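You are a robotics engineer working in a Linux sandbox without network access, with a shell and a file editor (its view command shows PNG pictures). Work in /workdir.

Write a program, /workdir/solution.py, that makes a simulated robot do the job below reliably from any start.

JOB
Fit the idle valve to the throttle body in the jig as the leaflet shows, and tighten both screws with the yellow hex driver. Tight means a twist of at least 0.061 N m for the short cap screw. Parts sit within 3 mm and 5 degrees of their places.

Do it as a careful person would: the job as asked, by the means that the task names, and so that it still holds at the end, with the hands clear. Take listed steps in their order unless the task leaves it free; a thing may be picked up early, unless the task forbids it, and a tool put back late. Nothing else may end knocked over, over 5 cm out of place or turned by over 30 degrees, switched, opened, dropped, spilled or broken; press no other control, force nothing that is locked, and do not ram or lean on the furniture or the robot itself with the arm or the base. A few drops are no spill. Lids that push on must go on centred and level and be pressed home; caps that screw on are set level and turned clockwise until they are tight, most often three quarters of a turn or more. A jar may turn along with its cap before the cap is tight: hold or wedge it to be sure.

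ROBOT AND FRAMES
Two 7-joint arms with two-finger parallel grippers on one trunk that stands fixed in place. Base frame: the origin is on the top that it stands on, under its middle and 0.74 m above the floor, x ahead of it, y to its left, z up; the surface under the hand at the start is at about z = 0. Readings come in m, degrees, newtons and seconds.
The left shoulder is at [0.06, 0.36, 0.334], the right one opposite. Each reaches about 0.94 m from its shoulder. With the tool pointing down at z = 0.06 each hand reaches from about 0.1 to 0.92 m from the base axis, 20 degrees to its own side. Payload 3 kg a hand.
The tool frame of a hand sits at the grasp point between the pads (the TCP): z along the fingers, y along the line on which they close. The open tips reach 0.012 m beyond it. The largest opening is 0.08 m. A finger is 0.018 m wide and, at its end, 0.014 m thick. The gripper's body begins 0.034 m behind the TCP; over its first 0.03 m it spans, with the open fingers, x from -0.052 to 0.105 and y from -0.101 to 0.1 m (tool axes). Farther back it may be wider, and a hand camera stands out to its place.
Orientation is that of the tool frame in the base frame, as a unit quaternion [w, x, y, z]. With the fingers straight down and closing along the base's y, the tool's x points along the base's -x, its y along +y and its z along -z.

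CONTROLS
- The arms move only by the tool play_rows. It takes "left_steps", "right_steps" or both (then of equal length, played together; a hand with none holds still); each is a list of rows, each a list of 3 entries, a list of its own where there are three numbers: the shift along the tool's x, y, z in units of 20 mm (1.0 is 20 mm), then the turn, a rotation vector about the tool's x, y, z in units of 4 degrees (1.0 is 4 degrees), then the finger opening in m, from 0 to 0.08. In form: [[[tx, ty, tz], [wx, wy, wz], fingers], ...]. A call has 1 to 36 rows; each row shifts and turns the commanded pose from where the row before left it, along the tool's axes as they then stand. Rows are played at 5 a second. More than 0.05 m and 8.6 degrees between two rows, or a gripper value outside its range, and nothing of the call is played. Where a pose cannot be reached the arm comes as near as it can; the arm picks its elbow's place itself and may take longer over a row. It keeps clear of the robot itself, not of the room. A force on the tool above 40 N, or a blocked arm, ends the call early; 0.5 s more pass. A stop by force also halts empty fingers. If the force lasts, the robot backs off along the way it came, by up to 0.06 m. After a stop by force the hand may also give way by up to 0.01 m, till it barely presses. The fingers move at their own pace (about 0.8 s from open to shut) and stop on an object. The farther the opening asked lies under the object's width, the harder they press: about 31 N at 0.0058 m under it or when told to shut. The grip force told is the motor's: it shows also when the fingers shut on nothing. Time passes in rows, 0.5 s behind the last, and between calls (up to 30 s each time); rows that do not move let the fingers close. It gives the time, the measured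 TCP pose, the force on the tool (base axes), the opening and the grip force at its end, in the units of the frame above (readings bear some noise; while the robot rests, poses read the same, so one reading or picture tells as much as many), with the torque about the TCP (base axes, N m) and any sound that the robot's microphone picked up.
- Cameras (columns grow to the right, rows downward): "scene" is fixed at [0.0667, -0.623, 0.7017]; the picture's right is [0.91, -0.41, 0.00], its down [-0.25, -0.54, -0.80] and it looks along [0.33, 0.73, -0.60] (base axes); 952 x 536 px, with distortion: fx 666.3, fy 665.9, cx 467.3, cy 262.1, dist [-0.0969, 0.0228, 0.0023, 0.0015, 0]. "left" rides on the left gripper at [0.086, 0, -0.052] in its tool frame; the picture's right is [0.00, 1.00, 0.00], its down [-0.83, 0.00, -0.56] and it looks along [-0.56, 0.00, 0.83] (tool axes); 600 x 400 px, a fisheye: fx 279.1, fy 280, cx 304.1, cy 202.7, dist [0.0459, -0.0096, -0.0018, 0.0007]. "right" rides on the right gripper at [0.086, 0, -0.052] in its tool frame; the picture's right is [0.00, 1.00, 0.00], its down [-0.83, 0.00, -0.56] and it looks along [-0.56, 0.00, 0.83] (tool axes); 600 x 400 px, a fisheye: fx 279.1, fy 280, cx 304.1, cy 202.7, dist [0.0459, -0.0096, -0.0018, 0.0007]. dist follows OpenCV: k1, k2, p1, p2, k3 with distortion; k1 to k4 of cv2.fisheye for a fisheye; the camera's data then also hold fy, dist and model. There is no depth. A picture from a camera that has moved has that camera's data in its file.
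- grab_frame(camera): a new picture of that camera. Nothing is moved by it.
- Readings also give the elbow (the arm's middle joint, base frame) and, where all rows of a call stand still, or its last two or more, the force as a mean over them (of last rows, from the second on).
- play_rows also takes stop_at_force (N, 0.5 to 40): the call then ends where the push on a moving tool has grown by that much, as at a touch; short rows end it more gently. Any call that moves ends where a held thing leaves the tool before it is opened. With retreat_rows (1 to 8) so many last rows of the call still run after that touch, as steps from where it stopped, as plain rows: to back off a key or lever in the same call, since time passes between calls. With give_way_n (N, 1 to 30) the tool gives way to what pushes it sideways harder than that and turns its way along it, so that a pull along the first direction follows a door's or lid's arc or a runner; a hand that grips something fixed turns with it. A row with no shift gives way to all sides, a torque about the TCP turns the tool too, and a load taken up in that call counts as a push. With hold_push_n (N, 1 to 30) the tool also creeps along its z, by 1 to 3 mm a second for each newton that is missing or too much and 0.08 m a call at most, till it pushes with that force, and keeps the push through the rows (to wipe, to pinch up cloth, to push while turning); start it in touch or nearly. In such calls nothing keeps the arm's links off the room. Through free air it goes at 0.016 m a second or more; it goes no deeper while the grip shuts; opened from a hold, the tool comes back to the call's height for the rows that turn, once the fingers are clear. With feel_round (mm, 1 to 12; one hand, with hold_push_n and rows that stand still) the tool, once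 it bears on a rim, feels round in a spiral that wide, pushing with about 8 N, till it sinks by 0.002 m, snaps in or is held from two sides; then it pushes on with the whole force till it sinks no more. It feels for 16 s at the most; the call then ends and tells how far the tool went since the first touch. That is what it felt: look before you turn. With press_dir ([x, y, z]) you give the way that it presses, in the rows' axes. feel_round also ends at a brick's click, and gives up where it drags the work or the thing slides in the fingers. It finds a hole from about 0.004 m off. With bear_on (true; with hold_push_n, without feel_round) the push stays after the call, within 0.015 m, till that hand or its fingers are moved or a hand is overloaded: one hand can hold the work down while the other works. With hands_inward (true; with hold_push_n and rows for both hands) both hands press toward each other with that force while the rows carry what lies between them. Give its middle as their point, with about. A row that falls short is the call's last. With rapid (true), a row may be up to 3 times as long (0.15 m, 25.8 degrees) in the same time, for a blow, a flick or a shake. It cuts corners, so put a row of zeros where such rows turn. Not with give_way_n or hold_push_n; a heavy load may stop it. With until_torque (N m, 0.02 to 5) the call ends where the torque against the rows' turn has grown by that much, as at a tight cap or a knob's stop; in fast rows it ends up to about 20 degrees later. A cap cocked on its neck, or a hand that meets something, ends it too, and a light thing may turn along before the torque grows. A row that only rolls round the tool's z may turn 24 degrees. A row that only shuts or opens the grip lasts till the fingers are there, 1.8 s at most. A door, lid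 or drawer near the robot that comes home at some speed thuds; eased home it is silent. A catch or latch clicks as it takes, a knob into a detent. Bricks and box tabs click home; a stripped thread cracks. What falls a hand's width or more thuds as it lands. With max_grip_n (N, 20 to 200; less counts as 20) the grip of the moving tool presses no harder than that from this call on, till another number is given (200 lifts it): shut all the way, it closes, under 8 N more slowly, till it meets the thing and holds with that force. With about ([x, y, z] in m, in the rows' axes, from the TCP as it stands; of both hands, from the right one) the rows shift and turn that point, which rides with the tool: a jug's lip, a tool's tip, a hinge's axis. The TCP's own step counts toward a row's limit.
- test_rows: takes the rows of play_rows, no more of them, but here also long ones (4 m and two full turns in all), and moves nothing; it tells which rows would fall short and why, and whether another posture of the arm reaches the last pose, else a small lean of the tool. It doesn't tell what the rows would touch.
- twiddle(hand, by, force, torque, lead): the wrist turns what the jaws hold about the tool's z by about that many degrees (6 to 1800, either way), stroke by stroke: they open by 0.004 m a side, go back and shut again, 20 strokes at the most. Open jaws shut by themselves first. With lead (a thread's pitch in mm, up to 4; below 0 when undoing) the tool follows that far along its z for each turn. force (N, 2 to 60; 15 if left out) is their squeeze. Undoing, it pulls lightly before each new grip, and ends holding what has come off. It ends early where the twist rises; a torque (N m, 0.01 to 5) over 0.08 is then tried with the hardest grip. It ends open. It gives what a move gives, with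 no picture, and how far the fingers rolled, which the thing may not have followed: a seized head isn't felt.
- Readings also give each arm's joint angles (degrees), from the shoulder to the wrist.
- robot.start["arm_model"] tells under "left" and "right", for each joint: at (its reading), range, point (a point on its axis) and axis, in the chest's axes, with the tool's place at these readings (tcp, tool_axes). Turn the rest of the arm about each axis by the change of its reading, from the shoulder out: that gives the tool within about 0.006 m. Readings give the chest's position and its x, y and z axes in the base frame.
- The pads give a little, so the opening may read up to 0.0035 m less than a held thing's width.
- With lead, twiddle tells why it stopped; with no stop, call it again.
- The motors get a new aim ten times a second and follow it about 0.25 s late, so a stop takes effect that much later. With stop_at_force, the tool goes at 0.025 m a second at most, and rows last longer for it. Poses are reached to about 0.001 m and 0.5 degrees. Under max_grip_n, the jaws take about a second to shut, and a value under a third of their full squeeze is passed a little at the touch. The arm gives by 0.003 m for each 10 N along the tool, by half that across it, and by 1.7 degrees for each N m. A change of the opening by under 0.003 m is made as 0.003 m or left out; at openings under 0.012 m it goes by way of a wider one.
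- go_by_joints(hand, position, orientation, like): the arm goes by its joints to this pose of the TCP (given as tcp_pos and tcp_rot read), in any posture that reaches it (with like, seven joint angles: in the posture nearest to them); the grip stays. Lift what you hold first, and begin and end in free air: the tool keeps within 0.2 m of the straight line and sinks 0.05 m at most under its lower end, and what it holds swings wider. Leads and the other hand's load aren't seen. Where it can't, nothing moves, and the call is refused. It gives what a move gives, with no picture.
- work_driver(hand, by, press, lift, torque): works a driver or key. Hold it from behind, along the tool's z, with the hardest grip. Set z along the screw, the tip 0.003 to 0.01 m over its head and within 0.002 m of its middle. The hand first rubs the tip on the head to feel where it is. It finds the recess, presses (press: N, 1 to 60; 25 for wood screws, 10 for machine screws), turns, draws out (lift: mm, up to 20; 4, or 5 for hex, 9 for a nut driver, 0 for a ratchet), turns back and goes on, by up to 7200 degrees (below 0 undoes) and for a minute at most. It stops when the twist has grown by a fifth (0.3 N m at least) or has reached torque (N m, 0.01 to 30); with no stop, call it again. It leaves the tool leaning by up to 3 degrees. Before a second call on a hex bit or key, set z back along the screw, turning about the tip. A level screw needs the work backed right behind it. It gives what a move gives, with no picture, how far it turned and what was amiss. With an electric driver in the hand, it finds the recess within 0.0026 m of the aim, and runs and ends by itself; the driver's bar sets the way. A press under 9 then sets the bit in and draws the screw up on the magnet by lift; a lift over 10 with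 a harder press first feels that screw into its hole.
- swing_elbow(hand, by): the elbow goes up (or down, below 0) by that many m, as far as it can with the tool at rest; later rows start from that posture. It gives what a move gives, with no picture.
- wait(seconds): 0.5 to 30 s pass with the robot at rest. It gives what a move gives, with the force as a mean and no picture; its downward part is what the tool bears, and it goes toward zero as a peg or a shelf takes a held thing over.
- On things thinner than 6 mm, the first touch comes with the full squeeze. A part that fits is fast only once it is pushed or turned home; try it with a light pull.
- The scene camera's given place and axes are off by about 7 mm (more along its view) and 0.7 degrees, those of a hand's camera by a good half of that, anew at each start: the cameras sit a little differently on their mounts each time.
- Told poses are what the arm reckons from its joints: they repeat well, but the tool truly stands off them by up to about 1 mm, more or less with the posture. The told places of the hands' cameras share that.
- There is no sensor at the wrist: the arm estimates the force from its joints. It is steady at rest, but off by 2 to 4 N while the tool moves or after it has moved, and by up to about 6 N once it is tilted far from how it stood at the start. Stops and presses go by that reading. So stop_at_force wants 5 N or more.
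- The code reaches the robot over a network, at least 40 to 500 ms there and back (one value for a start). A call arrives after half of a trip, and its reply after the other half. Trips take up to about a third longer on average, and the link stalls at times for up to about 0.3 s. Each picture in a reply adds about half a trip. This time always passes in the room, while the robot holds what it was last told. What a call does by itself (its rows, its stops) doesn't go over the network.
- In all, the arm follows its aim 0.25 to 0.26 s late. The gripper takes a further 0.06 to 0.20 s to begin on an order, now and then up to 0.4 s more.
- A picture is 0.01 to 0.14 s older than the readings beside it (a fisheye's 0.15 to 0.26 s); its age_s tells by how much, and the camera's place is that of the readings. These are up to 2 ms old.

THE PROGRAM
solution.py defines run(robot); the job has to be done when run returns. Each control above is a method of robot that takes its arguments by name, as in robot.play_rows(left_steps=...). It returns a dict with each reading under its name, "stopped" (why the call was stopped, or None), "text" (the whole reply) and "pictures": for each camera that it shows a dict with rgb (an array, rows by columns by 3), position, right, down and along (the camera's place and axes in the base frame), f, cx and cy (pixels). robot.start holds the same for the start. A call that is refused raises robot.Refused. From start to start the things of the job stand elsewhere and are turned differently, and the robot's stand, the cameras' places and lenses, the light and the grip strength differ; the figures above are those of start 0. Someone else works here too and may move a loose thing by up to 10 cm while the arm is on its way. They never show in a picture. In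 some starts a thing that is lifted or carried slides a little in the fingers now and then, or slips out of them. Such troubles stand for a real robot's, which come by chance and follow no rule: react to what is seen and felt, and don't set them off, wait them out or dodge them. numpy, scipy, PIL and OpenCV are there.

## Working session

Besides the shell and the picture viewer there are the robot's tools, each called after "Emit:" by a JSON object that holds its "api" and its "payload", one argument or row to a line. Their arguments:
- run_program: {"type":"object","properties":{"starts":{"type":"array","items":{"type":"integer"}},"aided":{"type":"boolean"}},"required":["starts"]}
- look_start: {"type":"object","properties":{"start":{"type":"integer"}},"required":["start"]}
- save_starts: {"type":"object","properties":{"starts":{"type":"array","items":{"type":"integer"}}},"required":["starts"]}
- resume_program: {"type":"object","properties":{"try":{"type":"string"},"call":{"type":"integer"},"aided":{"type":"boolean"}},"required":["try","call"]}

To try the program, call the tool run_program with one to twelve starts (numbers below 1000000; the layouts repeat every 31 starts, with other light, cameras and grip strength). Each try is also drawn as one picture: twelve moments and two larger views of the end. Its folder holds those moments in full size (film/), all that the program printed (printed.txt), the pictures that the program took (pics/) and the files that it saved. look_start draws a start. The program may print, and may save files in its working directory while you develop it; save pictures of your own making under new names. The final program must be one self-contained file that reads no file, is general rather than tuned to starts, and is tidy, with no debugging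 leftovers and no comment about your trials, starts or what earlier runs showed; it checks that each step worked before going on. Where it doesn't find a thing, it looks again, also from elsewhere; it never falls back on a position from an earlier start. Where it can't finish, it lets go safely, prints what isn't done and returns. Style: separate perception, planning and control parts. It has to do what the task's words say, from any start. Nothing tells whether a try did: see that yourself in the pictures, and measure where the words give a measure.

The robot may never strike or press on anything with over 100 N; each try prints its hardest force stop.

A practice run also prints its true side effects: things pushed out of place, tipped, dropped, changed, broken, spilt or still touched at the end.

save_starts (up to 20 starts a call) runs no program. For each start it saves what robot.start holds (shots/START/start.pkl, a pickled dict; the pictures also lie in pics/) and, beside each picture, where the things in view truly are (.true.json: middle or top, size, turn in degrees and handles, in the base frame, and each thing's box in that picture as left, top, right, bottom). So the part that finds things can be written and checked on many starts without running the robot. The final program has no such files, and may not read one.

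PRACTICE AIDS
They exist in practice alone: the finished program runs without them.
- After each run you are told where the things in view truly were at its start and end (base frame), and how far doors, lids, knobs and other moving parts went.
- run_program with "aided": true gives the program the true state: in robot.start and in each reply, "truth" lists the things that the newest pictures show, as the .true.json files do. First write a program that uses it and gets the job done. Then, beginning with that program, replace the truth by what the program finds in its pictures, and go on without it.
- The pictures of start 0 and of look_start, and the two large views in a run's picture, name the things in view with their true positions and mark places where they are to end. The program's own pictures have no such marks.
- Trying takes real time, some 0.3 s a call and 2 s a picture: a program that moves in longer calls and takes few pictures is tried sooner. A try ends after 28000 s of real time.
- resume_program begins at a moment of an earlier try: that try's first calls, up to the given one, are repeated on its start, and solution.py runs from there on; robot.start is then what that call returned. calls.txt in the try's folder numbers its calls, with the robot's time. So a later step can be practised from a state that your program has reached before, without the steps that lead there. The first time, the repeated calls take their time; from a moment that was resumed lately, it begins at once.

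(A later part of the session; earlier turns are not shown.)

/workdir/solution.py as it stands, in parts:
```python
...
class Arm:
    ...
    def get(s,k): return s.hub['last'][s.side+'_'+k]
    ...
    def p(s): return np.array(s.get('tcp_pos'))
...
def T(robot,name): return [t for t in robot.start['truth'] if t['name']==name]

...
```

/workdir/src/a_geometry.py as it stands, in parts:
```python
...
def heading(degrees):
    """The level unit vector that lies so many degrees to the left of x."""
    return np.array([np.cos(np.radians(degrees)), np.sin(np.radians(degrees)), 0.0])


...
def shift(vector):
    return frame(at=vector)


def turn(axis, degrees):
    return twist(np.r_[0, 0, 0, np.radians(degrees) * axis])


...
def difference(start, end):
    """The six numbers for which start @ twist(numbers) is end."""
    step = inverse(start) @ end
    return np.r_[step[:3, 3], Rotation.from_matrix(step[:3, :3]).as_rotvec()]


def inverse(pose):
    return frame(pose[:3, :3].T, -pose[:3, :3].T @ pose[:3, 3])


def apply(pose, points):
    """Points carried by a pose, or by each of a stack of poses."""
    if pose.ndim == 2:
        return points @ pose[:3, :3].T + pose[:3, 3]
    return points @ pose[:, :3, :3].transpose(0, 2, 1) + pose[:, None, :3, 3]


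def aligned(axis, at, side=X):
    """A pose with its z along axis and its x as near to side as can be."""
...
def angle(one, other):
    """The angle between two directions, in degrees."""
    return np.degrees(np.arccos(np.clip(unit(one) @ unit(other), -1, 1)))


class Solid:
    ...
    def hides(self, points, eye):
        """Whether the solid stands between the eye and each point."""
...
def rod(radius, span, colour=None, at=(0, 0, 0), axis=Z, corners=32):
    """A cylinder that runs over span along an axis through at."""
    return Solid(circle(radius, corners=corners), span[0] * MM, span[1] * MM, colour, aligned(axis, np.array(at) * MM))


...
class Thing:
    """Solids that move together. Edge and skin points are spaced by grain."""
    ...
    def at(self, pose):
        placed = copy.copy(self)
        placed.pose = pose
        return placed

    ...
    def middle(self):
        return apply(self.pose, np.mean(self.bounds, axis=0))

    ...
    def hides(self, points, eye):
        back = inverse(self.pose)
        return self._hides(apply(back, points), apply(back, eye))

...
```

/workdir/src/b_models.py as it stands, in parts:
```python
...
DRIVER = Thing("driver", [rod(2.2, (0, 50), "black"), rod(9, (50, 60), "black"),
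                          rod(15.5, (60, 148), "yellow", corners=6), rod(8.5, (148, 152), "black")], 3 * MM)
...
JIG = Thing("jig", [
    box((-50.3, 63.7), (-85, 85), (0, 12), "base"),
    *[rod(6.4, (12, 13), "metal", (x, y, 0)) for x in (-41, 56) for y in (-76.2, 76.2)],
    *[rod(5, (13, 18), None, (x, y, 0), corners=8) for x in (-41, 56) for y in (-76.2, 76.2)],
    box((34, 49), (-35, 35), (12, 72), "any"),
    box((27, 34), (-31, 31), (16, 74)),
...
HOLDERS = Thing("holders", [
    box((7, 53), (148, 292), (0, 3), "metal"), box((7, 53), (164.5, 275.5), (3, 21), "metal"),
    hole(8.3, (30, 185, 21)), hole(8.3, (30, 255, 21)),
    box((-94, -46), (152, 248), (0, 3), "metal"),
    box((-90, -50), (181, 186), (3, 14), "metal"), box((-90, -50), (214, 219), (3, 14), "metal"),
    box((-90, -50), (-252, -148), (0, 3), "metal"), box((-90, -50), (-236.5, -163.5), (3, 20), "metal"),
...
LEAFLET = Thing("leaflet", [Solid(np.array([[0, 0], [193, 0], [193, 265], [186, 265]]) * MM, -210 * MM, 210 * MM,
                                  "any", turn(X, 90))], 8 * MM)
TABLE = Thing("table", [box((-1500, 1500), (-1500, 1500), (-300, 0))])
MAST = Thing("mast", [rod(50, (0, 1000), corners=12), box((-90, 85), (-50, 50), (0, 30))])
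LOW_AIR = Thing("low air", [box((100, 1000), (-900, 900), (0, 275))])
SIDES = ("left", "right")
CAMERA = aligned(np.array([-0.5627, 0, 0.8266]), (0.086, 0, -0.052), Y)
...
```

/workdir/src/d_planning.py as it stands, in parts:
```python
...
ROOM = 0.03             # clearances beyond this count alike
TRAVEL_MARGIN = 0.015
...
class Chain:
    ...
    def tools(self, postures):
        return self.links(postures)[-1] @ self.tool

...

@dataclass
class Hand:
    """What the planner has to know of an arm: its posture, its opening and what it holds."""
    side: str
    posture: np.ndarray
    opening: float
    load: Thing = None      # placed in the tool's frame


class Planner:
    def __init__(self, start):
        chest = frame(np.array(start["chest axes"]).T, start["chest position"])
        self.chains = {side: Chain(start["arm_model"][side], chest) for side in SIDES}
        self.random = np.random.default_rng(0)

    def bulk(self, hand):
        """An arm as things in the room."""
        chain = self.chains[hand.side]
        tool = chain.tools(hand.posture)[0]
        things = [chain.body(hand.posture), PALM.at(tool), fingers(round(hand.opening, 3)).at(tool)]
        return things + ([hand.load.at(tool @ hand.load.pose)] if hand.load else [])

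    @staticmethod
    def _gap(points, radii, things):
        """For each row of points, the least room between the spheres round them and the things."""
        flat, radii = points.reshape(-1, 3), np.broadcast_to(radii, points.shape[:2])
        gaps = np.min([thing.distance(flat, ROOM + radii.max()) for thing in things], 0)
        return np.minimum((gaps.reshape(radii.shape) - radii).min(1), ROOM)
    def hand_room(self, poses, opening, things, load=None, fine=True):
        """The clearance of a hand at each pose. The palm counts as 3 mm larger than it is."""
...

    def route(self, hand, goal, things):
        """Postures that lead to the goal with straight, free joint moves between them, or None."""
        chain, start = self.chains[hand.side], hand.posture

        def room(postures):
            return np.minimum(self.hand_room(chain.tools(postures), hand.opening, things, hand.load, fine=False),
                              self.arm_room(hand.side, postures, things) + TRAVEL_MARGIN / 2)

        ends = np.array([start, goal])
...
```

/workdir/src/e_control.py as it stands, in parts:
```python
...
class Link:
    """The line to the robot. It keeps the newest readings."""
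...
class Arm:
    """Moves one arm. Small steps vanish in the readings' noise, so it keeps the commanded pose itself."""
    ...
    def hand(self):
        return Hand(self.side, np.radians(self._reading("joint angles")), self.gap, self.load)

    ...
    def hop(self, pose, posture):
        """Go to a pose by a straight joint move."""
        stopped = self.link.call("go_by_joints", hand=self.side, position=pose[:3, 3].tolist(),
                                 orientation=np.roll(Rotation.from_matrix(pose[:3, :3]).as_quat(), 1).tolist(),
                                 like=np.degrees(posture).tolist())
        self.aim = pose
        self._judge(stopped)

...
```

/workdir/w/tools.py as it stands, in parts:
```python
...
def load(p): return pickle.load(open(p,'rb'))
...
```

```bash
cd /workdir; cat w/vis0.py; cat w/ov.py; cat w/tools.py; cat w/show.py; cat w/tp.py | head -80; ls runs; ls shots/0 shots/0/pics; cat shots/0/pics/*left*.true.json | head -60
```

```text
from tools import *
from base import *
from scipy.optimize import least_squares
class Cam:
    def __init__(s,pic,X=np.zeros(6),use_tcp=False):
        s.pic=pic; s.rgb=pic['rgb']
        Rc=np.column_stack([pic['right'],pic['down'],pic['along']]); U,_,V=np.linalg.svd(Rc); s.R0=U@V; s.p0=np.array(pic['position'])
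        if use_tcp:
            Rm=np.array([[0,1,0],[-0.8266,0,-0.5627],[-0.5627,0,0.8266]]).T
            s.p0=pic['tcp']+s.R0@Rm.T@CAM
        s.gray=cv2.GaussianBlur(cv2.cvtColor(s.rgb,cv2.COLOR_RGB2GRAY).astype(np.float32),(0,0),0.6)
        s.set(X)
    def set(s,X):
        s.R=s.R0@rv(X[3:6]); s.p=s.p0+s.R0@X[:3]
    def proj(s,P):
        q=(np.asarray(P)-s.p)@s.R; r=np.hypot(q[...,0],q[...,1])+1e-12; t=np.arctan2(r,q[...,2]); k=s.pic['dist']; t2=t*t
        td=t*(1+t2*(k[0]+t2*(k[1]+t2*(k[2]+t2*k[3]))))
        return np.stack([s.pic['f']*td*q[...,0]/r+s.pic['cx'],s.pic['fy']*td*q[...,1]/r+s.pic['cy']],-1)
    def ray(s,uv):
        uv=np.asarray(uv,float); x=(uv[...,0]-s.pic['cx'])/s.pic['f']; y=(uv[...,1]-s.pic['cy'])/s.pic['fy']; td=np.hypot(x,y)+1e-12; t=td.copy(); k=s.pic['dist']
        for _ in range(8):
            t2=t*t; t=td/(1+t2*(k[0]+t2*(k[1]+t2*(k[2]+t2*k[3]))))
        return np.stack([np.sin(t)*x/td,np.sin(t)*y/td,np.cos(t)],-1)@s.R.T
    def plane(s,z,c,half,res):
        xs=c[0]+half[0]-res*np.arange(int(2*half[0]/res)); ys=c[1]+half[1]-res*np.arange(int(2*half[1]/res))
        P=np.stack([*np.meshgrid(xs,ys,indexing='ij'),np.full((len(xs),len(ys)),z)],-1)
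        uv=s.proj(P).astype(np.float32)
        return cv2.remap(s.rgb,uv[...,0],uv[...,1],cv2.INTER_CUBIC)
def tri(cams,uvs):
    A=np.zeros((3,3));b=np.zeros(3)
    for c,u in zip(cams,uvs):
        d=c.ray(u); M=np.eye(3)-np.outer(d,d); A+=M;b+=M@c.p
    return np.linalg.solve(A,b)
def circ(c,r,n):
    a=np.arange(n)*2*np.pi/n; N=np.stack([np.cos(a),np.sin(a),0*a],1); return np.array(c)+r*N,N
def search(cam,P,N,pol,span):
    u=cam.proj(P); T=np.cross(N,[0,0,1.]); t=cam.proj(P+T*1e-4)-u; t/=np.linalg.norm(t,axis=1,keepdims=True)
    n=np.stack([-t[:,1],t[:,0]],1); o=cam.proj(P+N*1e-4)-u; n*=np.sign((n*o).sum(1))[:,None]
    s=np.arange(-span-1,span+1.01,0.25); pts=(u[:,None]+n[:,None]*s[None,:,None]).astype(np.float32)
    pr=cv2.remap(cam.gray,pts[...,0],pts[...,1],cv2.INTER_CUBIC)
    g=(pr[:,4:]-pr[:,:-4])*pol[:,None]; ss=s[2:-2]
    k=g[:,1:-1].argmax(1)+1; i=np.arange(len(k)); a,b,c=g[i,k-1],g[i,k],g[i,k+1]
    d=ss[k]+0.25*np.clip(0.5*(a-c)/(a-2*b+c-1e-9),-1,1)
    return u+n*d[:,None],n,b
def grid(im,half,res,step=0.01,gain=1.3):
    im=np.clip(np.ascontiguousarray(im).astype(float)*gain,0,255).astype(np.uint8)
    for k in range(-40,41):
        r=int(round((half[0]-k*step)/res)); q=int(round((half[1]-k*step)/res))
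        cv2.line(im,(0,r),(8 if k%5 else 20,r),(255,255,0),1); cv2.line(im,(q,0),(q,8 if k%5 else 20),(255,255,0),1)
    return im
def cal(s,h,k): return Cam(load(f'../runs/009_start{s}/{h}{k:02d}.pkl'),np.load(f'X{s}{h}.npy'))
def seg(a,b,n,m=0.12):
    a=np.array(a,float);b=np.array(b,float); t=np.linspace(m,1-m,n)[:,None]; d=(b-a)/np.linalg.norm(b-a); return a+t*(b-a),np.tile(d,(n,1))
def cat(L): return np.vstack([l[0] for l in L]),np.vstack([l[1] for l in L])
def rectm(x0,x1,y0,y1,z,n=16):
    C=[(x0,y0,z),(x1,y0,z),(x1,y1,z),(x0,y1,z)]; return cat([seg(C[i],C[(i+1)%4],n) for i in range(4)])
def circt(c,r,n=32):
    P,N=circ(c,r,n); return P,np.cross([0,0,1.],N)
def csearch(cam,P,T,span):
    if not hasattr(cam,'col'): cam.col=cv2.GaussianBlur(cam.rgb.astype(np.float32),(0,0),0.6)
    u=cam.proj(P); t=cam.proj(P+T*1e-4)-u; t/=np.linalg.norm(t,axis=1,keepdims=True); n=np.stack([-t[:,1],t[:,0]],1)
    s=np.arange(-span-1,span+1.01,0.25); pts=(u[:,None]+n[:,None]*s[None,:,None]).astype(np.float32)
    pr=cv2.remap(cam.col,pts[...,0],pts[...,1],cv2.INTER_CUBIC)
    g=np.linalg.norm(pr[:,4:]-pr[:,:-4],axis=2); ss=s[2:-2]
    k=g[:,1:-1].argmax(1)+1; i=np.arange(len(k)); a,b,c=g[i,k-1],g[i,k],g[i,k+1]
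    d=ss[k]+0.25*np.clip(0.5*(a-c)/(a-2*b+c-1e-9),-1,1)
    ok=(u[:,1]<272)&(u[:,1]>5)&(np.hypot(u[:,0]-304,u[:,1]-202)<280)&(b>=a)&(b>=c)
    return u+n*d[:,None],n,b*ok
def gfit(cams,model,x,spans=(4,3,2,1.5,1.5)):
    x=np.array(x,float)
    for span in spans:
        P,T=model(x); obs=[csearch(c,P,T,span) for c in cams]
        def res(x):
            P=model(x)[0]; return np.concatenate([((c.proj(P)-u)*n).sum(1)*np.clip(g/25,0,1) for c,(u,n,g) in zip(cams,obs)])
        x=least_squares(res,x,loss='cauchy',f_scale=0.4,x_scale=1e-3).x
    return x
import sys; sys.path.insert(0,'.')
exec(open('../src/a_geometry.py').read()+open('../src/b_models.py').read())
from vis0 import cal
def draw(c,things,ctr,rad,size=640,allsolids=True):
    u=c.proj(ctr); d=np.linalg.norm(c.p-ctr); r=rad/d*279; k=size/2/r
    M=np.array([[-1/k,0,u[0]+r],[0,-1/k,u[1]+r]]); im=cv2.warpAffine(c.rgb[:,:,::-1],M,(size,size),flags=cv2.INTER_CUBIC|cv2.WARP_INVERSE_MAP)
    im=np.clip(255*(im/200.)**0.75,0,255).astype(np.uint8)
    for t in things:
        t2=Thing('x',[copy.copy(s) for s in t.solids],1.2*MM).at(t.pose)
        for s in t2.solids: s.colour='any'
        P,_=t2.outline(c.p); P=apply(t.pose,P)
        for o in things:
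            if o is not t: P=P[~o.hides(P,c.p)]
        for v in ((u+r-c.proj(P))*k): cv2.circle(im,(int(round(v[0])),int(round(v[1]))),1,(0,0,255),-1)
    return im
if __name__=='__main__':
    B=shift([0.36,0.025,0]); th=[JIG.at(B),HOLDERS.at(B)]
    ims=[draw(cal(52,h,k),th,np.array([0.36,0.025,0.045]),0.085) for h,k in (('left',3),('left',8),('left',16),('right',4),('right',13),('right',16))]
    cv2.imwrite('a.jpg',np.vstack([np.hstack(ims[:3]),np.hstack(ims[3:])]),[1,90])
import pickle, numpy as np, cv2
def load(p): return pickle.load(open(p,'rb'))
def rect(pic,f=500,size=(900,700),rot=True):
    K=np.array([[pic['f'],0,pic['cx']],[0,pic['fy'],pic['cy']],[0,0,1]])
    P=np.array([[f,0,size[0]/2],[0,f,size[1]/2],[0,0,1]])
    m1,m2=cv2.fisheye.initUndistortRectifyMap(K,np.array(pic['dist']),np.eye(3),P,size,cv2.CV_32FC1)
    im=cv2.remap(pic['rgb'][:,:,::-1],m1,m2,cv2.INTER_CUBIC)
    return im[::-1,::-1].copy() if rot else im
import sys
from tools import *
d=sys.argv[1]; N=sys.argv[2].split(','); x0,x1,y0,y1=map(int,sys.argv[3].split(',')) if len(sys.argv)>3 else (200,400,30,230); k=float(sys.argv[4]) if len(sys.argv)>4 else 2
ims=[np.clip(load(f'../runs/{d}/{n}.pkl')['rgb'][::-1,::-1,::-1][y0:y1,x0:x1]*1.5,0,255).astype(np.uint8) for n in N]
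w=3 if len(ims)>4 else len(ims)
while len(ims)%w: ims.append(0*ims[0])
cv2.imwrite('a.jpg',cv2.resize(np.vstack([np.hstack(ims[i:i+w]) for i in range(0,len(ims),w)]),None,fx=k,fy=k,interpolation=cv2.INTER_CUBIC),[1,92])
import time,pickle
exec(''.join(open(f'/workdir/src/{f}.py').read() for f in ('a_geometry','b_models','d_planning','e_control')))
np.set_printoptions(precision=3,suppress=True,linewidth=200)
s=pickle.load(open('/workdir/shots/5/start.pkl','rb'))
P=Planner(s); B=shift([0.31,-0.075,0])
things=[TABLE,MAST,JIG.at(B),HOLDERS.at(B),LEAFLET.at(shift([0.45,0,0]))]+[c.pedestal for c in P.chains.values()]
rng=np.random.default_rng(0)
for side in SIDES:
    c=P.chains[side]; h=Hand(side,np.radians(s[side+'_joint angles']),0.03)
    print(c.tools(h.posture)[0], s[side+'_tcp_pos'], apply(c.links(h.posture)[2][0],c.points[3]), s[side+'_elbow'])
    goals=[]
    for lean in (0,30,55,80):
        G=[aligned(-(np.cos(np.radians(lean))*Z+np.sin(np.radians(lean))*heading(a)),[0.31,-0.075,0.17],f*(heading(a)-0.0*Z if lean<45 else -Z)) for a in range(0,360,30) for f in (1,-1)]
        t=time.time(); q,cost=P.postures(h,np.array(G)[:,None],things); t1=time.time()-t
        # brute force
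        seeds=rng.uniform(c.low,c.high,(len(G)*60,7)); Q,ok=c.solve(np.repeat(G,60,0),seeds,60); ok&=P.arm_room(side,Q,things)>0
        st=np.where(ok,c.strain(Q),np.inf).reshape(len(G),60).min(1)
        print(side,lean,round(t1,2),'\n',cost.round(1),'\n',st.round(1))
    t=time.time(); print(P.hand_room(G*10,0.03,things)[:24],time.time()-t)
    t=time.time(); r=P.route(h,q[np.argmin(cost)],things); print(np.degrees(r).round(),time.time()-t,len(P.hops(side,h.posture,r)))
print(len(PALM.shell(0.011)),len(PALM.shell(0.022)),len(fingers(0.03).shell(0.004)),len(fingers(0.03).shell(0.012)))
002_start1
004_start0
005_start16
006_start16
007_start47
008_start47
009_start45
009_start52
010_start47
011_start47
012_start47
013_start47
014_start47
015_start47
016_start47
017_start47
018_start47
019_start47
020_start47
021_start47
022_start47
023_start47
shots/0:
pics
start.pkl

shots/0/pics:
000_left.json
000_left.png
000_left.true.json
000_right.json
000_right.png
000_right.true.json
000_scene.json
000_scene.png
000_scene.true.json
{"time_s": 0.0, "things": [{"name": "valve slide", "centre": [0.403, -0.025, 0.012], "size": [0.016, 0.016, 0.024], "yaw": -92.0, "tilt": 0, "foot_top_z": [0.0, 0.024], "box": [175, 13, 194, 29]}, {"name": "stepper motor", "centre": [0.406, 0.032, 0.03], "size": [0.031, 0.031, 0.06], "yaw": 155.0, "tilt": 0, "foot_top_z": [0.0, 0.06], "box": [204, 6, 236, 31]}, {"name": "retaining plate", "centre": [0.24, 0.125, 0.016], "size": [0.066, 0.037, 0.004], "yaw": -90.0, "tilt": 0, "foot_top_z": [0.014, 0.018], "box": [263, -111, 318, -86]}, {"name": "short cap screw", "centre": [0.445, -0.103, 0.003], "size": [0.008, 0.008, 0.021], "yaw": -16.0, "tilt": 84, "foot_top_z": [-0.003, 0.01], "box": [136, 49, 153, 63]}, {"name": "short cap screw", "centre": [0.178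, -0.141, 0.003], "size": [0.008, 0.008, 0.021], "yaw": -56.0, "tilt": 84, "foot_top_z": [-0.003, 0.01], "box": [116, -94, 122, -90]}, {"name": "idle valve leaflet", "centre": [0.586, 0.03, 0.133], "size": [0.42, 0.193, 0.265], "yaw": -85.0, "tilt": 0, "foot_top_z": [0.0, 0.265], "box": [52, 67, 413, 301]}, {"name": "small hex driver", "centre": [0.35, -0.335, 0.08], "size": [0.031, 0.027, 0.152], "yaw": -90.0, "tilt": 0, "foot_top_z": [0.004, 0.156], "box": [-3, 18, 28, 54]}]}
```

View /workdir/start0/pics/000_scene.png

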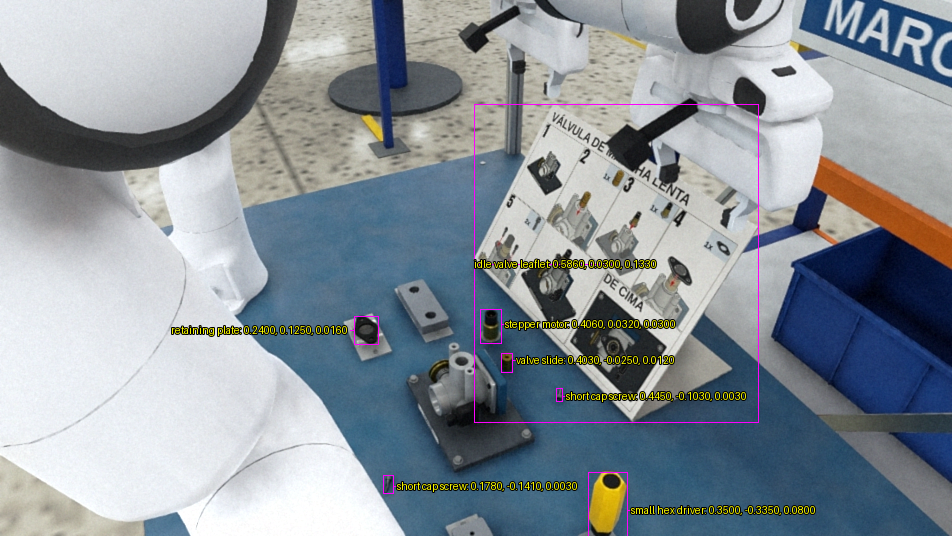

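```bash
cd /workdir; cat w/base.py; cat w/e7.py; cat w/e11.py
```

```text
import numpy as np, cv2, pickle, json, time
from scipy.spatial.transform import Rotation as Rot
np.set_printoptions(precision=4, suppress=True, linewidth=160)
def q2R(q): return Rot.from_quat([q[1],q[2],q[3],q[0]]).as_matrix()
def R2q(R):
    x,y,z,w=Rot.from_matrix(R).as_quat(); return [w,x,y,z]
def rv(v): return Rot.from_rotvec(v).as_matrix()
def Rz(d): return rv([0,0,np.radians(d)])
def Ry(d): return rv([0,np.radians(d),0])
def Rx(d): return rv([np.radians(d),0,0])
DOWN=np.diag([-1.,1,-1])
class Arm:
    def __init__(s,robot,side,hub):
        s.r=robot; s.side=side; s.hub=hub; s.open=hub['last'][side+'_finger_gap']; s.open=min(s.open,0.08); s.n=0; s.cmd=(s.p,s.R)
    def get(s,k): return s.hub['last'][s.side+'_'+k]
    @property
    def p(s): return np.array(s.get('tcp_pos'))
    @property
    def R(s): return q2R(s.get('tcp_rot'))
    def rows(s,way,step=0.045,ang=8.0,start=None):
        p,R=start or s.cmd; out=[]
        for w in way:
            p1,R1=np.array(w[0],float),(w[1] if w[1] is not None else R); g=w[2] if len(w)>2 and w[2] is not None else s.open
            d=p1-p; a=Rot.from_matrix(R.T@R1).as_rotvec()
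            n=max(1,int(np.ceil(np.linalg.norm(d)/step)),int(np.ceil(np.degrees(np.linalg.norm(a))/ang)))
            p0,R0=p,R
            for i in range(1,n+1):
                t=np.round(R.T@(p0+d*i/n-p),4); w_=np.round(np.degrees(Rot.from_matrix(R.T@R0@rv(a*i/n)).as_rotvec()),2)
                out.append([(t/0.02).tolist(),(w_/4).tolist(),float(g)])
                p=p+R@t; R=R@rv(np.radians(w_))
            s.open=g
        s.cmd=(p,R)
        return out
    def play(s,rows,**k):
        for i in range(0,len(rows),36):
            r=s.r.play_rows(**{s.side+'_steps':rows[i:i+36]},**k); s.hub['last']=r
            if r['stopped']: 'as was asked' in r['stopped'] or print('STOP',r['stopped'][:110]); s.cmd=(s.p,s.R); break
        return r
    def go(s,p,R=None,g=None,step=0.045,ang=8.0,**k):
        return s.play(s.rows([(p,R,g)],step,ang),**k)
    def grip(s,g,**k):
        s.open=g; return s.play([[[0,0,0],[0,0,0],g]],**k)
    def call(s,name,**k):
        r=getattr(s.r,name)(**k); s.hub['last']=r; s.cmd=(s.p,s.R); return r
    def snap(s,name,cam=None):
        r=s.r.grab_frame(camera=cam or s.side)
        pic=dict(r['pictures'][cam or s.side]); pic['tcp']=s.p; pic['R']=s.R; pic['truth']=r.get('truth'); pic['gap']=s.get('finger_gap')
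        pickle.dump(pic,open(name+'.pkl','wb'))
        return pic
    def show(s,tag=''):
        print(tag,s.side,'t',s.hub['last']['t'],'p',s.p,'rv',np.degrees(Rot.from_matrix(s.R@DOWN.T).as_rotvec()).round(2),'F',s.get('contact_force'),'T',s.get('wrist_torque'),'gap',s.get('finger_gap'),s.get('grip_force'),'J',s.get('joint angles'))
CAM=np.array([0.086,0,-0.052]); LOOK=np.array([-0.5627,0,0.8266])
def view_pose(target,dist,R): return np.array(target)-R@(CAM+LOOK*dist)
def setup(robot):
    hub={'last':robot.start}
    return Arm(robot,'left',hub),Arm(robot,'right',hub)
def look(eye,target,up=(0,0,1)):
    a=np.array(target,float)-eye; a/=np.linalg.norm(a)
    d=np.array(up,float)-a*(a@np.array(up,float)); d/=np.linalg.norm(d)
    r=np.cross(d,a)
    Rc=np.array([[0,1,0],[-0.8266,0,-0.5627],[-0.5627,0,0.8266]]).T
    R=np.column_stack([r,d,a])@Rc.T
    return np.array(eye)-R@CAM,R
def T(robot,name): return [t for t in robot.start['truth'] if t['name']==name]

def short(r): print('   >>',[l for l in r['text'].split('\n') if not any(k in l for k in('_tcp','_force','_torque','_gap','angles','_elbow','chest','t: 1','t: 2','allow','mean force','stopped in row'))])
STILL=lambda g,n:[[[0,0,0],[0,0,0],g]]*n
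Z=np.array([0,0,1.])
def tr(A,name): print('   truth',[(t['centre'],t['tilt'],t['yaw']) for t in A.r.grab_frame(camera=A.side)['truth'] if name in t['name']])
def run(robot):
    L,Rr=setup(robot)
    J=np.array([0.36,-0.175,0.0])
    al=30; R=Rz(-20)@Ry(al)@DOWN; head=np.array([0.2365,-0.0697,0.0042]); h=np.array([-0.0043,0,0.0105])
    p=head-R@h
    L.go([0.3,-0.07,0.2],DOWN,0.02); L.go(p+Z*0.08,R); L.go(p+Z*0.01,R); L.go(p,R,step=0.003); L.show('at'); L.snap('a_open')
    L.grip(0); L.show('grip'); L.snap('a_held'); L.go(p+Z*0.03,R,step=0.01); L.show('lift'); L.snap('a_lift'); L.go(p+Z*0.18,R)
    Rp=Rz(-90)@Ry(al-84)@DOWN
    def at(z): return J+[0,0.024,z+0.0185]-Rp@h
    L.go(at(0.17),Rp); L.go(at(0.113),Rp); L.show('over'); L.snap('a_over'); tr(L,'screw')
    r=L.go(at(0.1015),Rp,step=0.002,stop_at_force=5); L.show('down'); L.snap('a_down'); tr(L,'screw')
    L.grip(0.016); tr(L,'screw'); L.go(L.cmd[0]-Rp[:,2]*0.03,Rp,step=0.01); L.snap('a_back'); L.go(J+[0,0.1,0.22],Rz(-90)@DOWN); L.go(J+[0,0.024,0.18],Rz(-90)@DOWN); L.snap('a_done'); tr(L,'screw'); tr(L,'plate')
def st(Rr):
    t=Rr.r.grab_frame(camera='right')['truth']; return [(x['centre'],x['tilt'],x['yaw']) for x in t if ('screw' in x['name'] and x['centre'][2]>.05) or 'driver' in x['name']]
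def yaw(R): return np.degrees(np.arctan2(R[1,1],R[0,1]))-90
def turn(A,deg,**k):
    n=int(np.ceil(abs(deg)/24)); w=round(deg/n,2); A.cmd=(A.cmd[0],A.cmd[1]@Rz(w*n)); return A.play([[[0,0,0],[0,0,w/4],0]]*n,**k)
def run(robot):
    L,Rr=setup(robot); Rr.open=0
    p=np.array([0.3606,-0.1514,0.2485]); rng=np.random.default_rng(0)
    Rr.go(p,Rz(42)@DOWN); y0=163
    Rr.go(p,Rz(y0)@DOWN); Rr.show('start'); top=0.2442
    pat=[(0,0)]*2+[(np.cos(a),np.sin(a)) for a in np.radians([0,180,60,240,120,300])]
    for i in range(14):
        for k in range(24):
            d=np.array(pat[k%8])*0.0009; R=Rz(y0+[0,-8,8][k//8])@DOWN
            Rr.play(Rr.rows([([p[0]+d[0],p[1]+d[1],top+0.003],R)])+STILL(0,1)+Rr.rows([([p[0]+d[0],p[1]+d[1],top-0.0022],R)],step=0.002)+STILL(0,3))
            print('  probe',k,((Rr.p-[p[0],p[1],top])*1000).round(1),round(yaw(Rr.R),1),Rr.get('mean force'))
            if Rr.p[2]<top-0.0012: break
            Rr.go(Rr.cmd[0]+Z*0.0052)
        p[:2]+=d*0.7; y0+=[0,-8,8][k//8]
        T0=Rr.get('wrist_torque')[2]
        r=turn(Rr,244,hold_push_n=5,until_torque=0.3); short(r)
        print(i,r['t'],Rr.p,round((Rr.p[2]-top)*1000,1),round(yaw(Rr.R)),Rr.get('contact_force'),T0,Rr.get('wrist_torque')[2],Rr.get('joint angles')[6],st(Rr))
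        if r['stopped']: break
        top=Rr.p[2]+0.003; Rr.cmd=(np.array([Rr.cmd[0][0],Rr.cmd[0][1],Rr.p[2]-0.0012]),Rr.cmd[1])
        Rr.go([Rr.cmd[0][0],Rr.cmd[0][1],top+0.003],Rr.cmd[1]@Rz(-3)); turn(Rr,-241)
    for i in range(2):
        r=Rr.call('wait',seconds=2); 
        print(i,Rr.p,round(yaw(Rr.R),1),Rr.get('contact_force'),Rr.get('wrist_torque')[2],Rr.get('finger_gap'),st(Rr))
```

```bash
cd /workdir; ls runs/010_start47 runs/010_start47/pics | head -60; cat runs/010_start47/pics/$(ls runs/010_start47/pics | grep json | tail -1) | head -c 900; echo; tail -5 runs/010_start47/calls.txt | cut -c1-250; cat w/list.py; python3 - <<'E'
import pickle,numpy as np
for s in range(0,31,3):
    d=pickle.load(open(f'/workdir/shots/{s}/start.pkl','rb')); print(s,d['left_tcp_pos'],d['right_tcp_pos'],d['chest position'],d['left_tcp_rot'])
print(d.keys())
E
```

```text
runs/010_start47:
a_back.pkl
a_done.pkl
a_down.pkl
a_held.pkl
a_lift.pkl
a_open.pkl
a_over.pkl
calls.txt
film
film.png
pics
printed.txt
solution.py

runs/010_start47/pics:
073_left.json
073_left.png
079_left.json
079_left.png
081_left.json
081_left.png
084_left.json
084_left.png
089_left.json
089_left.png
090_left.json
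090_left.png
092_left.json
092_left.png
093_left.json
093_left.png
096_left.json
096_left.png
098_left.json
098_left.png
102_left.json
102_left.png
103_left.json
103_left.png
104_left.json
104_left.png
{"position": [0.3607, -0.0642, 0.2339], "right": [1.0, -0.0018, 0.0014], "down": [-0.0023, -0.8281, 0.5605], "along": [0.0002, -0.5605, -0.8281], "f": 279.1, "cx": 304.1, "cy": 202.7, "fy": 280.0, "dist": [0.0459, -0.0096, -0.0018, 0.0007], "model": "fisheye", "age_s": 0.253}
80 129.6 s play_rows
81 131.5 s play_rows
82 131.7 s grab_frame
83 132.1 s grab_frame
84 132.5 s grab_frame
import pickle, json, numpy as np, cv2
ims=[]
for s in range(31):
    d=pickle.load(open(f'shots/{s}/start.pkl','rb'))
    P=d['pictures']
    print('==',s, {c:(p['rgb'].shape[:2],p['model'],round(p['f'])) for c,p in P.items()}, 'scene',np.round(P['scene']['position'],2), [k for k in d if 'head' in k], 'L',d['left_tcp_pos'],'R',d['right_tcp_pos'], 'sh',d['arm_model']['left']['point'][0], d['chest position'])
    T={}
    for c in P:
        for t in json.load(open(f'shots/{s}/pics/000_{c}.true.json'))['things']:
            T[(t['name'],tuple(t['centre']))]=t
    for k,t in sorted(T.items()): print('    ',t['name'],t['centre'],t['size'],t['yaw'],t['tilt'])
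0 [0.5206, 0.1386, 0.3661] [0.4933, -0.2256, 0.3823] [0.0001, 0.0001, 0.334] [0.0, 0.0, 1.0, 0.0]
3 [0.566, 0.0972, 0.3241] [0.4513, -0.2954, 0.3505] [-0.0001, -0.0001, 0.3339] [0.0, -0.001, 1.0, 0.001]
6 [0.6571, -0.0024, 0.3183] [0.3926, -0.4582, 0.3079] [-0.0001, -0.0, 0.334] [0.0, 0.0, 1.0, 0.0]
9 [0.5846, -0.0498, 0.2865] [0.3612, -0.4678, 0.3687] [-0.0001, 0.0001, 0.334] [0.0, 0.0, 1.0, 0.0]
12 [0.5287, -0.0957, 0.339] [0.3763, -0.5737, 0.2934] [-0.0001, -0.0002, 0.3341] [0.0, 0.001, 1.0, 0.0]
15 [0.5797, -0.044, 0.3096] [0.4686, -0.5166, 0.3932] [-0.0001, 0.0, 0.3339] [0.0, -0.001, 1.0, -0.001]
18 [0.5808, 0.3435, 0.3121] [0.4788, -0.0804, 0.368] [0.0, 0.0, 0.3341] [-0.001, -0.001, 1.0, 0.0]
21 [0.5323, 0.1825, 0.3479] [0.504, -0.2733, 0.3505] [0.0001, 0.0, 0.3339] [0.0, 0.0, 1.0, 0.0]
24 [0.6329, 0.2316, 0.2956] [0.5241, -0.3759, 0.3793] [0.0002, -0.0, 0.334] [0.0, 0.0, 1.0, 0.0]
27 [0.682, 0.1166, 0.3793] [0.4927, -0.3663, 0.3095] [0.0, -0.0, 0.3339] [0.0, 0.0, 1.0, 0.0]
30 [0.5461, -0.0075, 0.3373] [0.4608, -0.4886, 0.3002] [-0.0, -0.0001, 0.334] [0.0, -0.001, 1.0, 0.0]
dict_keys(['stopped', 'text', 't', 'left_tcp_pos', 'left_tcp_rot', 'left_contact_force', 'left_wrist_torque', 'left_finger_gap', 'left_grip_force', 'left_joint angles', 'left_elbow', 'right_tcp_pos', 'right_tcp_rot', 'right_contact_force', 'right_wrist_torque', 'right_finger_gap', 'right_grip_force', 'right_joint angles', 'right_elbow', 'chest position', 'chest axes', 'pictures', 'arm_model'])
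```

```bash
cd /workdir; python3 - <<'E'
s=open('src/d_planning.py').read()
old=s[s.index("    def route(self, hand, goal, things):"):]
new='''    def choose(self, hand, stages, costs, things, allowed=None):
        """Of several lists of poses with their costs, the best that the arm can follow, or None."""
        order = [k for k in np.argsort(costs) if np.isfinite(costs[k])][:480]
        best = None
        for first in range(0, len(order), 40):
            batch = order[first:first + 40]
            if best and best.cost < costs[batch[0]] + 1:
                break
            postures, strains = self.postures(hand, [stages[k] for k in batch], things, allowed)
            totals = costs[batch] + strains
            k = totals.argmin()
            if totals[k] < (best.cost if best else np.inf):
                best = Choice(hand.side, batch[k], list(stages[batch[k]]), postures[k], totals[k])
        return best

    def viewpoint(self, hand, points, eyes, costs, things, screens):
        """Where to hold the hand so that its camera, at one of the eyes, sees points past the screens."""
        hidden = [np.any([screen.hides(points, eye) for screen in screens], 0).mean() for eye in eyes]
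        costs = costs + 12 * np.array(hidden)
        keep = np.argsort(costs)[:60]
        rolls = range(0, 360, 30)
        poses = np.array([looking(eyes[k], points.mean(0), roll) for k in keep for roll in rolls])
        room = self.hand_room(poses, hand.opening, things, hand.load, fine=False)
        costs = np.where(room > TRAVEL_MARGIN, np.repeat(costs[keep], len(rolls)) + 1 - room / ROOM, np.inf)
        return self.choose(hand, poses[:, None], costs + 0.6 * (1 + poses[:, 2, 2]), things)

'''
s=s.replace(old,new+old)
s=s.replace('''class Planner:
''','''@dataclass
class Choice:
    """The option that was chosen: an arm's poses, and its posture at the first of them."""
    side: str
    index: int
    poses: list
    posture: np.ndarray
    cost: float


def looking(eye, target, roll, rise=10):
    """The tool's pose at which its camera, at eye, sees target so many degrees above the picture's middle."""
    return aligned(target - eye, eye, Y) @ turn(Z, roll) @ turn(X, -rise) @ inverse(CAMERA)


def eyes_round(target, distance, slant, bearing=None):
    """Places for a camera round a target, and how ill each fits the wish. Slant counts from the vertical."""
    eyes, costs = [], []
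    for scale, tilt, way in itertools.product((1, 1.2, 1.5, 2), (-24, -12, 0, 12), range(0, 360, 20)):
        eyes.append(target + scale * distance * apply(turn(heading(way + 90), slant + tilt), Z))
        astray = 0 if bearing is None else angle(heading(way), heading(bearing))
        costs.append(5 * np.log(scale) + (tilt / 20) ** 2 + (astray / 35) ** 2)
    return np.array(eyes), np.array(costs)


class Planner:
''')
open('src/d_planning.py','w').write(s)
E
cat > w/dev1.py <<'E'

import json, time
def truth_things(T):
    out=[]
    for t in T:
        c=np.array(t['centre']); s=np.array(t['size'])
        if 'leaflet' in t['name']:
            out.append(LEAFLET.at(shift(c*[1,1,0])@turn(Z,t['yaw']+90)@shift([-0.0965,0,0])))
        elif 'driver' in t['name']: out.append(DRIVER.at(shift(c-0.076*Z)))
        else:
            r=max(s[:2])/2 if t['tilt']<20 else max(s)/2
            out.append(Thing(t['name'],[rod(r*1000,(0,1000*(2*c[2] if 'plate' not in t['name'] and c[2]<0.031 and ('slide' not in t['name'] or c[2]<0.015) and ('screw' not in t['name'] or c[2]<0.01) else c[2]+0.012)))]).at(shift(c*[1,1,0])))
    return out
def run(robot):
    link=Link(robot); arms={s:Arm(link,s) for s in SIDES}; P=Planner(robot.start); log=[]; T={}
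    fixed=[TABLE,MAST]+[c.pedestal for c in P.chains.values()]
    other={'left':'right','right':'left'}
    def note(tr):
        for t in tr or []: T[(t['name'],tuple(np.round(t['centre'],2)) if 'screw' in t['name'] else 0)]=t
    note(robot.start.get('truth'))
    def around(side,things): return fixed+things+P.bulk(arms[other[side]].hand)
    def travel(side,c,things):
        arm=arms[side]; t0=time.time(); r=P.route(arm.hand,c.posture,around(side,things))
        if r is None: print('no route'); return False
        hops=P.hops(side,arm.hand.posture,r); t1=time.time(); ta=link.readings['t']
        for k,q in enumerate(hops):
            arm.hop(c.poses[0] if k==len(hops)-1 else P.chains[side].tools(q)[0],q)
            d=np.degrees(arm.hand.posture-q)
            if np.abs(d).max()>3: print('   posture off',d.round(),np.degrees(q).round())
        print(side,'legs',len(r),'hops',len(hops),'plan %.1f'%(t1-t0),'dt %.1f'%(link.readings['t']-ta),'err',(difference(arm.aim,arm.pose)*[1000,1000,1000,57,57,57]).round(1),np.degrees(arm.hand.posture).round(),'cost %.1f'%c.cost)
        return True
    def snap(side,tag):
        r=robot.grab_frame(camera=side); note(r.get('truth')); p=dict(r['pictures'][side]); p.update(tag=tag,side=side,tool=arms[side].pose,gap=arms[side].gap,q=arms[side].hand.posture,other=arms[other[side]].hand.posture); log.append(p)
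    def park(side,things):
        way=1 if side=='left' else -1
        poses=np.array([aligned(-Z,(0.3,0.52*way,0.38),heading(a)) for a in (180,150,210)])
        c=P.choose(arms[side].hand,poses[:,None],np.zeros(3),around(side,things)); 
        return travel(side,c,things) if c else print('no park')
    def look(side,pts,eyes,costs,things,screens,tag):
        t0=time.time(); c=P.viewpoint(arms[side].hand,pts,eyes,costs,around(side,things),screens); print(tag,'view %.1f'%(time.time()-t0),end=' ')
        if c is None: print('no view'); return
        if travel(side,c,things): snap(side,tag); return apply(c.poses[0],CAMERA[:3,3])
    low=[LOW_AIR]
    if not park('right',low): park('left',low); park('right',low)
    for side,ys in (('left',(0.0,0.25)),('right',(-0.2,-0.42))):
        for y in ys:
            eye=np.array([0.27,y,0.41]); poses=np.array([looking(eye,np.array([0.3,y,0]),r) for r in (0,180)])
            room=P.hand_room(poses,0.08,around(side,low)); c=P.choose(arms[side].hand,poses[:,None],np.where(room>0.005,0,np.inf),around(side,low))
            print('survey',room,c and c.index,end=' ')
            if c and travel(side,c,low): snap(side,'survey')
        park(side,low)
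    d=[t for t in T.values() if 'driver' in t['name']][0]; B=shift([d['centre'][0]-0.04,d['centre'][1]+0.26,0])
    parts=truth_things(list(T.values())); things=[JIG.at(B),HOLDERS.at(B)]+parts
    top=apply(B,np.array([[x,y,0.1065] for x in (-.012,.012) for y in (-.028,0,.028)]))
    for side in SIDES:
        way=1 if side=='left' else -1
        for dist,sl,be in ((0.14,25,180),(0.14,40,90*way),(0.22,45,-120*way),(0.14,30,0)):
            look(side,top,*eyes_round(top.mean(0),dist,sl,be),things,things,'jig')
        for t,th in zip(list(T.values()),parts):
            c=np.array(t['centre'])
            if 'leaflet' in t['name'] or (c[1]>-0.05)!=(side=='left'): continue
            pts=c+np.array([[x,y,0] for x in (-1,1) for y in (-1,1)])*0.008; scr=[x for x in things if x is not th]
            dist=0.2 if 'driver' in t['name'] else 0.14
            e=look(side,pts,*eyes_round(c,dist,35),things,scr,t['name'])
            if e is not None: look(side,pts,*eyes_round(c,dist,35,np.degrees(np.arctan2(*(e-c)[1::-1]))+100*way),things,scr,t['name'])
        park(side,things)
    import pickle; pickle.dump(dict(pics=log,truth=list(T.values()),bench=B,start={k:v for k,v in robot.start.items() if k!='pictures'}),open('data.pkl','wb'))
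    print('t',link.readings['t'])
E
cat src/a_geometry.py src/b_models.py src/d_planning.py src/e_control.py w/dev1.py > solution.py
```

```text
(no output)
```

Emit:
{"api": "run_program", "payload": {
  "starts": [5,24],
  "aided": true
}}

```text
start 5: the program ran to its end; ended at 122 s after 80 calls; force stops 0; side effects: none; picture: runs/024_start5/film.png
truly, at the start (base frame, m): valve slide middle [0.277, -0.011, 0.024], turned 70.0 degrees; stepper motor middle [0.234, 0.062, 0.013], turned 125.0 degrees; retaining plate middle [0.175, 0.122, 0.016], turned -121.0 degrees; short cap screw middle [0.14, -0.174, 0.003], turned -57.0 degrees; short cap screw middle [0.25, -0.246, 0.003], turned -20.0 degrees; small hex driver middle [0.3, -0.335, 0.08], turned -90.0 degrees; idle valve leaflet middle [0.487, -0.127, 0.133], turned -99.0 degrees
truly, at the end (base frame, m): valve slide middle [0.277, -0.011, 0.024], turned 70.0 degrees; stepper motor middle [0.234, 0.062, 0.013], turned 125.0 degrees; retaining plate middle [0.175, 0.122, 0.016], turned -121.0 degrees; short cap screw middle [0.14, -0.174, 0.003], turned -57.0 degrees; short cap screw middle [0.25, -0.246, 0.003], turned -20.0 degrees; small hex driver middle [0.3, -0.335, 0.08], turned -90.0 degrees
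dt 3.6 err [-0.7 -0.1 -0.3 -0.1  0.  -0. ] [ 62.   7.   6. 155. -48.  29.  24.] cost 2.4
retaining plate view 0.7    posture off [-7.  0.  7. -0. -0. -0.  0.] [ 55.   2.   6. 160.  21.  40. -79.]
left legs 1 hops 1 plan 0.0 dt 4.1 err [-0.5  0.7  0.5  0.  -0.   0. ] [ 48.   2.  13. 160.  20.  40. -79.] cost 1.6
retaining plate view 0.6 left legs 1 hops 1 plan 0.0 dt 3.3 err [-0.1  0.2 -0.   0.1  0.  -0.1] [ 50.   0.  14. 163.   1.  30.   2.] cost 3.3
left legs 2 hops 4 plan 0.1 dt 6.2 err [-0.7 -1.2  0.2 -0.2 -0.2  0.1] [-24. -51.  -7. 154.  -6.  76. -58.] cost 1.4
jig view 0.4 right legs 1 hops 2 plan 0.0 dt 4.7 err [-0.9  0.3 -0.1 -0.  -0.1 -0. ] [ 60.  -2.   5. 147. -24.  53.  28.] cost 1.4
jig view 0.4 right legs 1 hops 1 plan 0.0 dt 3.0 err [-0.5  0.5  0.2 -0.   0.  -0.2] [ 30.  -3.   3. 152.  48.  55. -40.] cost 1.2
jig view 0.4 right legs 1 hops 1 plan 0.0 dt 3.6 err [ 0.1 -0.7 -0.  -0.1  0.1  0.1] [ 65.  19.   6. 113. -16.  94.  28.] cost 1.7
jig view 0.4 right legs 1 hops 1 plan 0.0 dt 2.4 err [ 0.  -0.2  0.3  0.   0.1 -0.1] [ 35.  23.  13. 120.   9.  83. -22.] cost 0.7
short cap screw view 0.5    posture off [-4. -0.  4. -0. -1.  0.  0.] [ 46.   3.  19. 164. -11.  38.  53.]
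right legs 2 hops 3 plan 0.5 dt 6.3 err [ 0.2 -0.6 -0.2  0.1 -0.1  0.1] [ 42.   3.  23. 164. -12.  39.  53.] cost 3.0
short cap screw view 0.6    posture off [ 5.  0. -5. -0. -0.  0.  0.] [-10.   1.  74. 155. -36.  32. -24.]
right legs 4 hops 5 plan 1.2 dt 10.3 err [ 0.   0.5  0.9 -0.1 -0.  -0.1] [ -7.  29.  74. 160. -41.  56. -53.] cost 3.3
short cap screw view 0.6 right legs 3 hops 5 plan 0.3 dt 8.6 err [ 0.2  0.2  0.3 -0.  -0.3  0.1] [  17.    6.   12.  158.   11.   49. -102.] cost 1.8
short cap screw view 0.6    posture off [-7.  0.  6. -0.  0. -0. -0.] [ 18.   1.   9. 166.  13.  31. -17.]
right legs 2 hops 2 plan 0.4 dt 4.7 err [-0.2 -0.5  0.  -0.3 -0.1  0. ] [ 11.   1.  16. 166.  14.  30. -18.] cost 4.2
small hex driver view 0.5 right legs 2 hops 2 plan 0.1 dt 4.2 err [ 0.  -0.3 -0.2 -0.1 -0.1 -0.2] [ -8.  -8.  -4. 151.  15.  70. -56.] cost 0.6
small hex driver view 0.6    posture off [-5.  0.  5. -0. -0.  0.  0.] [ 66.  -1.   1. 164. -44.  74.  32.]
right legs 2 hops 2 plan 0.1 dt 4.3 err [ 0.1  0.   0.4  0.2 -0.   0.3] [ 60.  -1.   6. 164. -45.  74.  32.] cost 4.4
   posture off [-3. -0.  3.  0.  0. -1. -1.] [ 46. -12. -10. 142. -42.  93.  25.]
right legs 2 hops 3 plan 0.1 dt 5.1 err [ 0.  -0.3 -0.2  0.2 -0.1 -0.2] [-14. -53. -16. 154. -13.  78. -21.] cost 1.5
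t 122.3

start 24: the program ran to its end; ended at 122 s after 80 calls; force stops 0; side effects: none; picture: runs/024_start24/film.png
truly, at the start (base frame, m): valve slide middle [0.387, 0.21, 0.012], turned -88.0 degrees; stepper motor middle [0.161, -0.121, 0.03], turned -131.0 degrees; retaining plate middle [0.245, 0.074, 0.016], turned -91.0 degrees; short cap screw middle [0.353, -0.076, 0.015], turned -180.0 degrees; small hex driver middle [0.35, -0.385, 0.08], turned -90.0 degrees; idle valve leaflet middle [0.509, -0.049, 0.133], turned -88.0 degrees
truly, at the end (base frame, m): valve slide middle [0.387, 0.21, 0.012], turned -88.0 degrees; stepper motor middle [0.161, -0.121, 0.03], turned -131.0 degrees; retaining plate middle [0.245, 0.074, 0.016], turned -91.0 degrees; short cap screw middle [0.353, -0.076, 0.015], turned -180.0 degrees; short cap screw middle [0.109, -0.161, 0.003], turned -43.0 degrees; small hex driver middle [0.35, -0.385, 0.08], turned -90.0 degrees
9 err [ 0.1 -0.1  0.1 -0.1 -0.   0. ] [ 38.   4.  16. 160.  32.  19. -11.] cost 1.8
left legs 2 hops 4 plan 0.1 dt 7.0 err [-0.6  0.5 -0.5 -0.  -0.1  0.2] [-24. -51.  -8. 154.  -6.  77. -58.] cost 1.3
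jig view 0.4 right legs 1 hops 2 plan 0.0 dt 4.4 err [-0.3  0.4 -0.5  0.1  0.2  0.3] [ 47.  -6.   9. 151. -28.  49.  22.] cost 1.2
jig view 0.4    posture off [ 12.   0. -12.  -0.  -0.   0.   0.] [ 20.   0.   2. 148.  41.  59. -43.]
right legs 1 hops 1 plan 0.0 dt 2.9 err [-0.   0.1  0.1  0.1  0.1 -0. ] [ 33.   0. -10. 148.  41.  59. -43.] cost 0.9
jig view 0.4 right legs 1 hops 1 plan 0.0 dt 3.0 err [ 0.1 -0.3 -0.   0.2 -0.1 -0. ] [ 67.  24.  -0. 113. -22.  98.  34.] cost 1.6
jig view 0.4 right legs 1 hops 1 plan 0.0 dt 3.2 err [-0.1 -0.4  0.3 -0.2  0.  -0.1] [ 36.  14.  10. 127.   0.  77. -51.] cost 0.7
stepper motor view 0.4 right legs 1 hops 1 plan 0.0 dt 2.0 err [-0.2  0.2  0.2  0.2  0.2  0. ] [ 42.   5.  22. 153.  10.  51. -70.] cost 0.8
stepper motor view 0.5    posture off [-3.  0.  3. -0.  0. -0. -0.] [ 65.  -4.   6. 165.  -4.  32. -16.]
right legs 1 hops 1 plan 0.0 dt 2.7 err [-0.  -0.4  0.5 -0.1 -0.   0.2] [ 62.  -4.   9. 165.  -4.  32. -16.] cost 4.5
short cap screw view 0.8    posture off [ 3. -0. -1.  0.  6.  1. -6.] [ 67.  -9. -10. 129. -22. -14.  -3.]
right legs 2 hops 4 plan 0.0 dt 6.9 err [ 0.2 -0.6 -0.3  0.  -0.3  0.1] [ 41.  11.   3. 147. -11.  24.  24.] cost 1.3
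short cap screw view 0.8 right legs 1 hops 1 plan 0.0 dt 2.4 err [ 0.3 -0.  -0.6  0.3  0.1  0.2] [ 44.  21.  -1. 130.  -5.  52.  53.] cost 2.0
small hex driver view 0.4    posture off [-4.  0.  4.  0. -0. -0. -0.] [ 18.   4.  16. 126.  -2.  62.  -0.]
   posture off [ 13.   0. -13.   0.   0.  -0.  -0.] [-16.   1.  -0. 140.  12.  73. -59.]
right legs 3 hops 4 plan 0.1 dt 7.9 err [ 0.2 -0.6  0.4  0.1  0.1 -0.2] [ -4.   1. -13. 140.  12.  73. -59.] cost 0.8
small hex driver view 0.5 right legs 1 hops 1 plan 0.0 dt 2.6 err [-0.2  0.2  0.4  0.2 -0.  -0.1] [ -7. -20.   4. 158.   0.  55.  -4.] cost 2.9
short cap screw view 0.4 right legs 2 hops 4 plan 0.1 dt 7.3 err [-0.5  0.   0.6  0.1  0.1 -0.1] [ -2.  34.  65. 154. -31.  56. -33.] cost 2.5
short cap screw view 0.4    posture off [-8.  0.  8. -0.  0. -0. -0.] [ 12.  -1.   4. 146.  25.  60. -37.]
right legs 4 hops 6 plan 0.7 dt 10.3 err [ 0.2 -0.9  0.3 -0.1  0.1  0.2] [ 30.  -6.  10. 166.  32.  56. -19.] cost 6.4
right legs 2 hops 3 plan 0.2 dt 5.2 err [-0.1 -0.4  0.6 -0.1  0.1 -0. ] [-24. -51.  -7. 154.  -6.  77. -58.] cost 1.3
t 121.5
```

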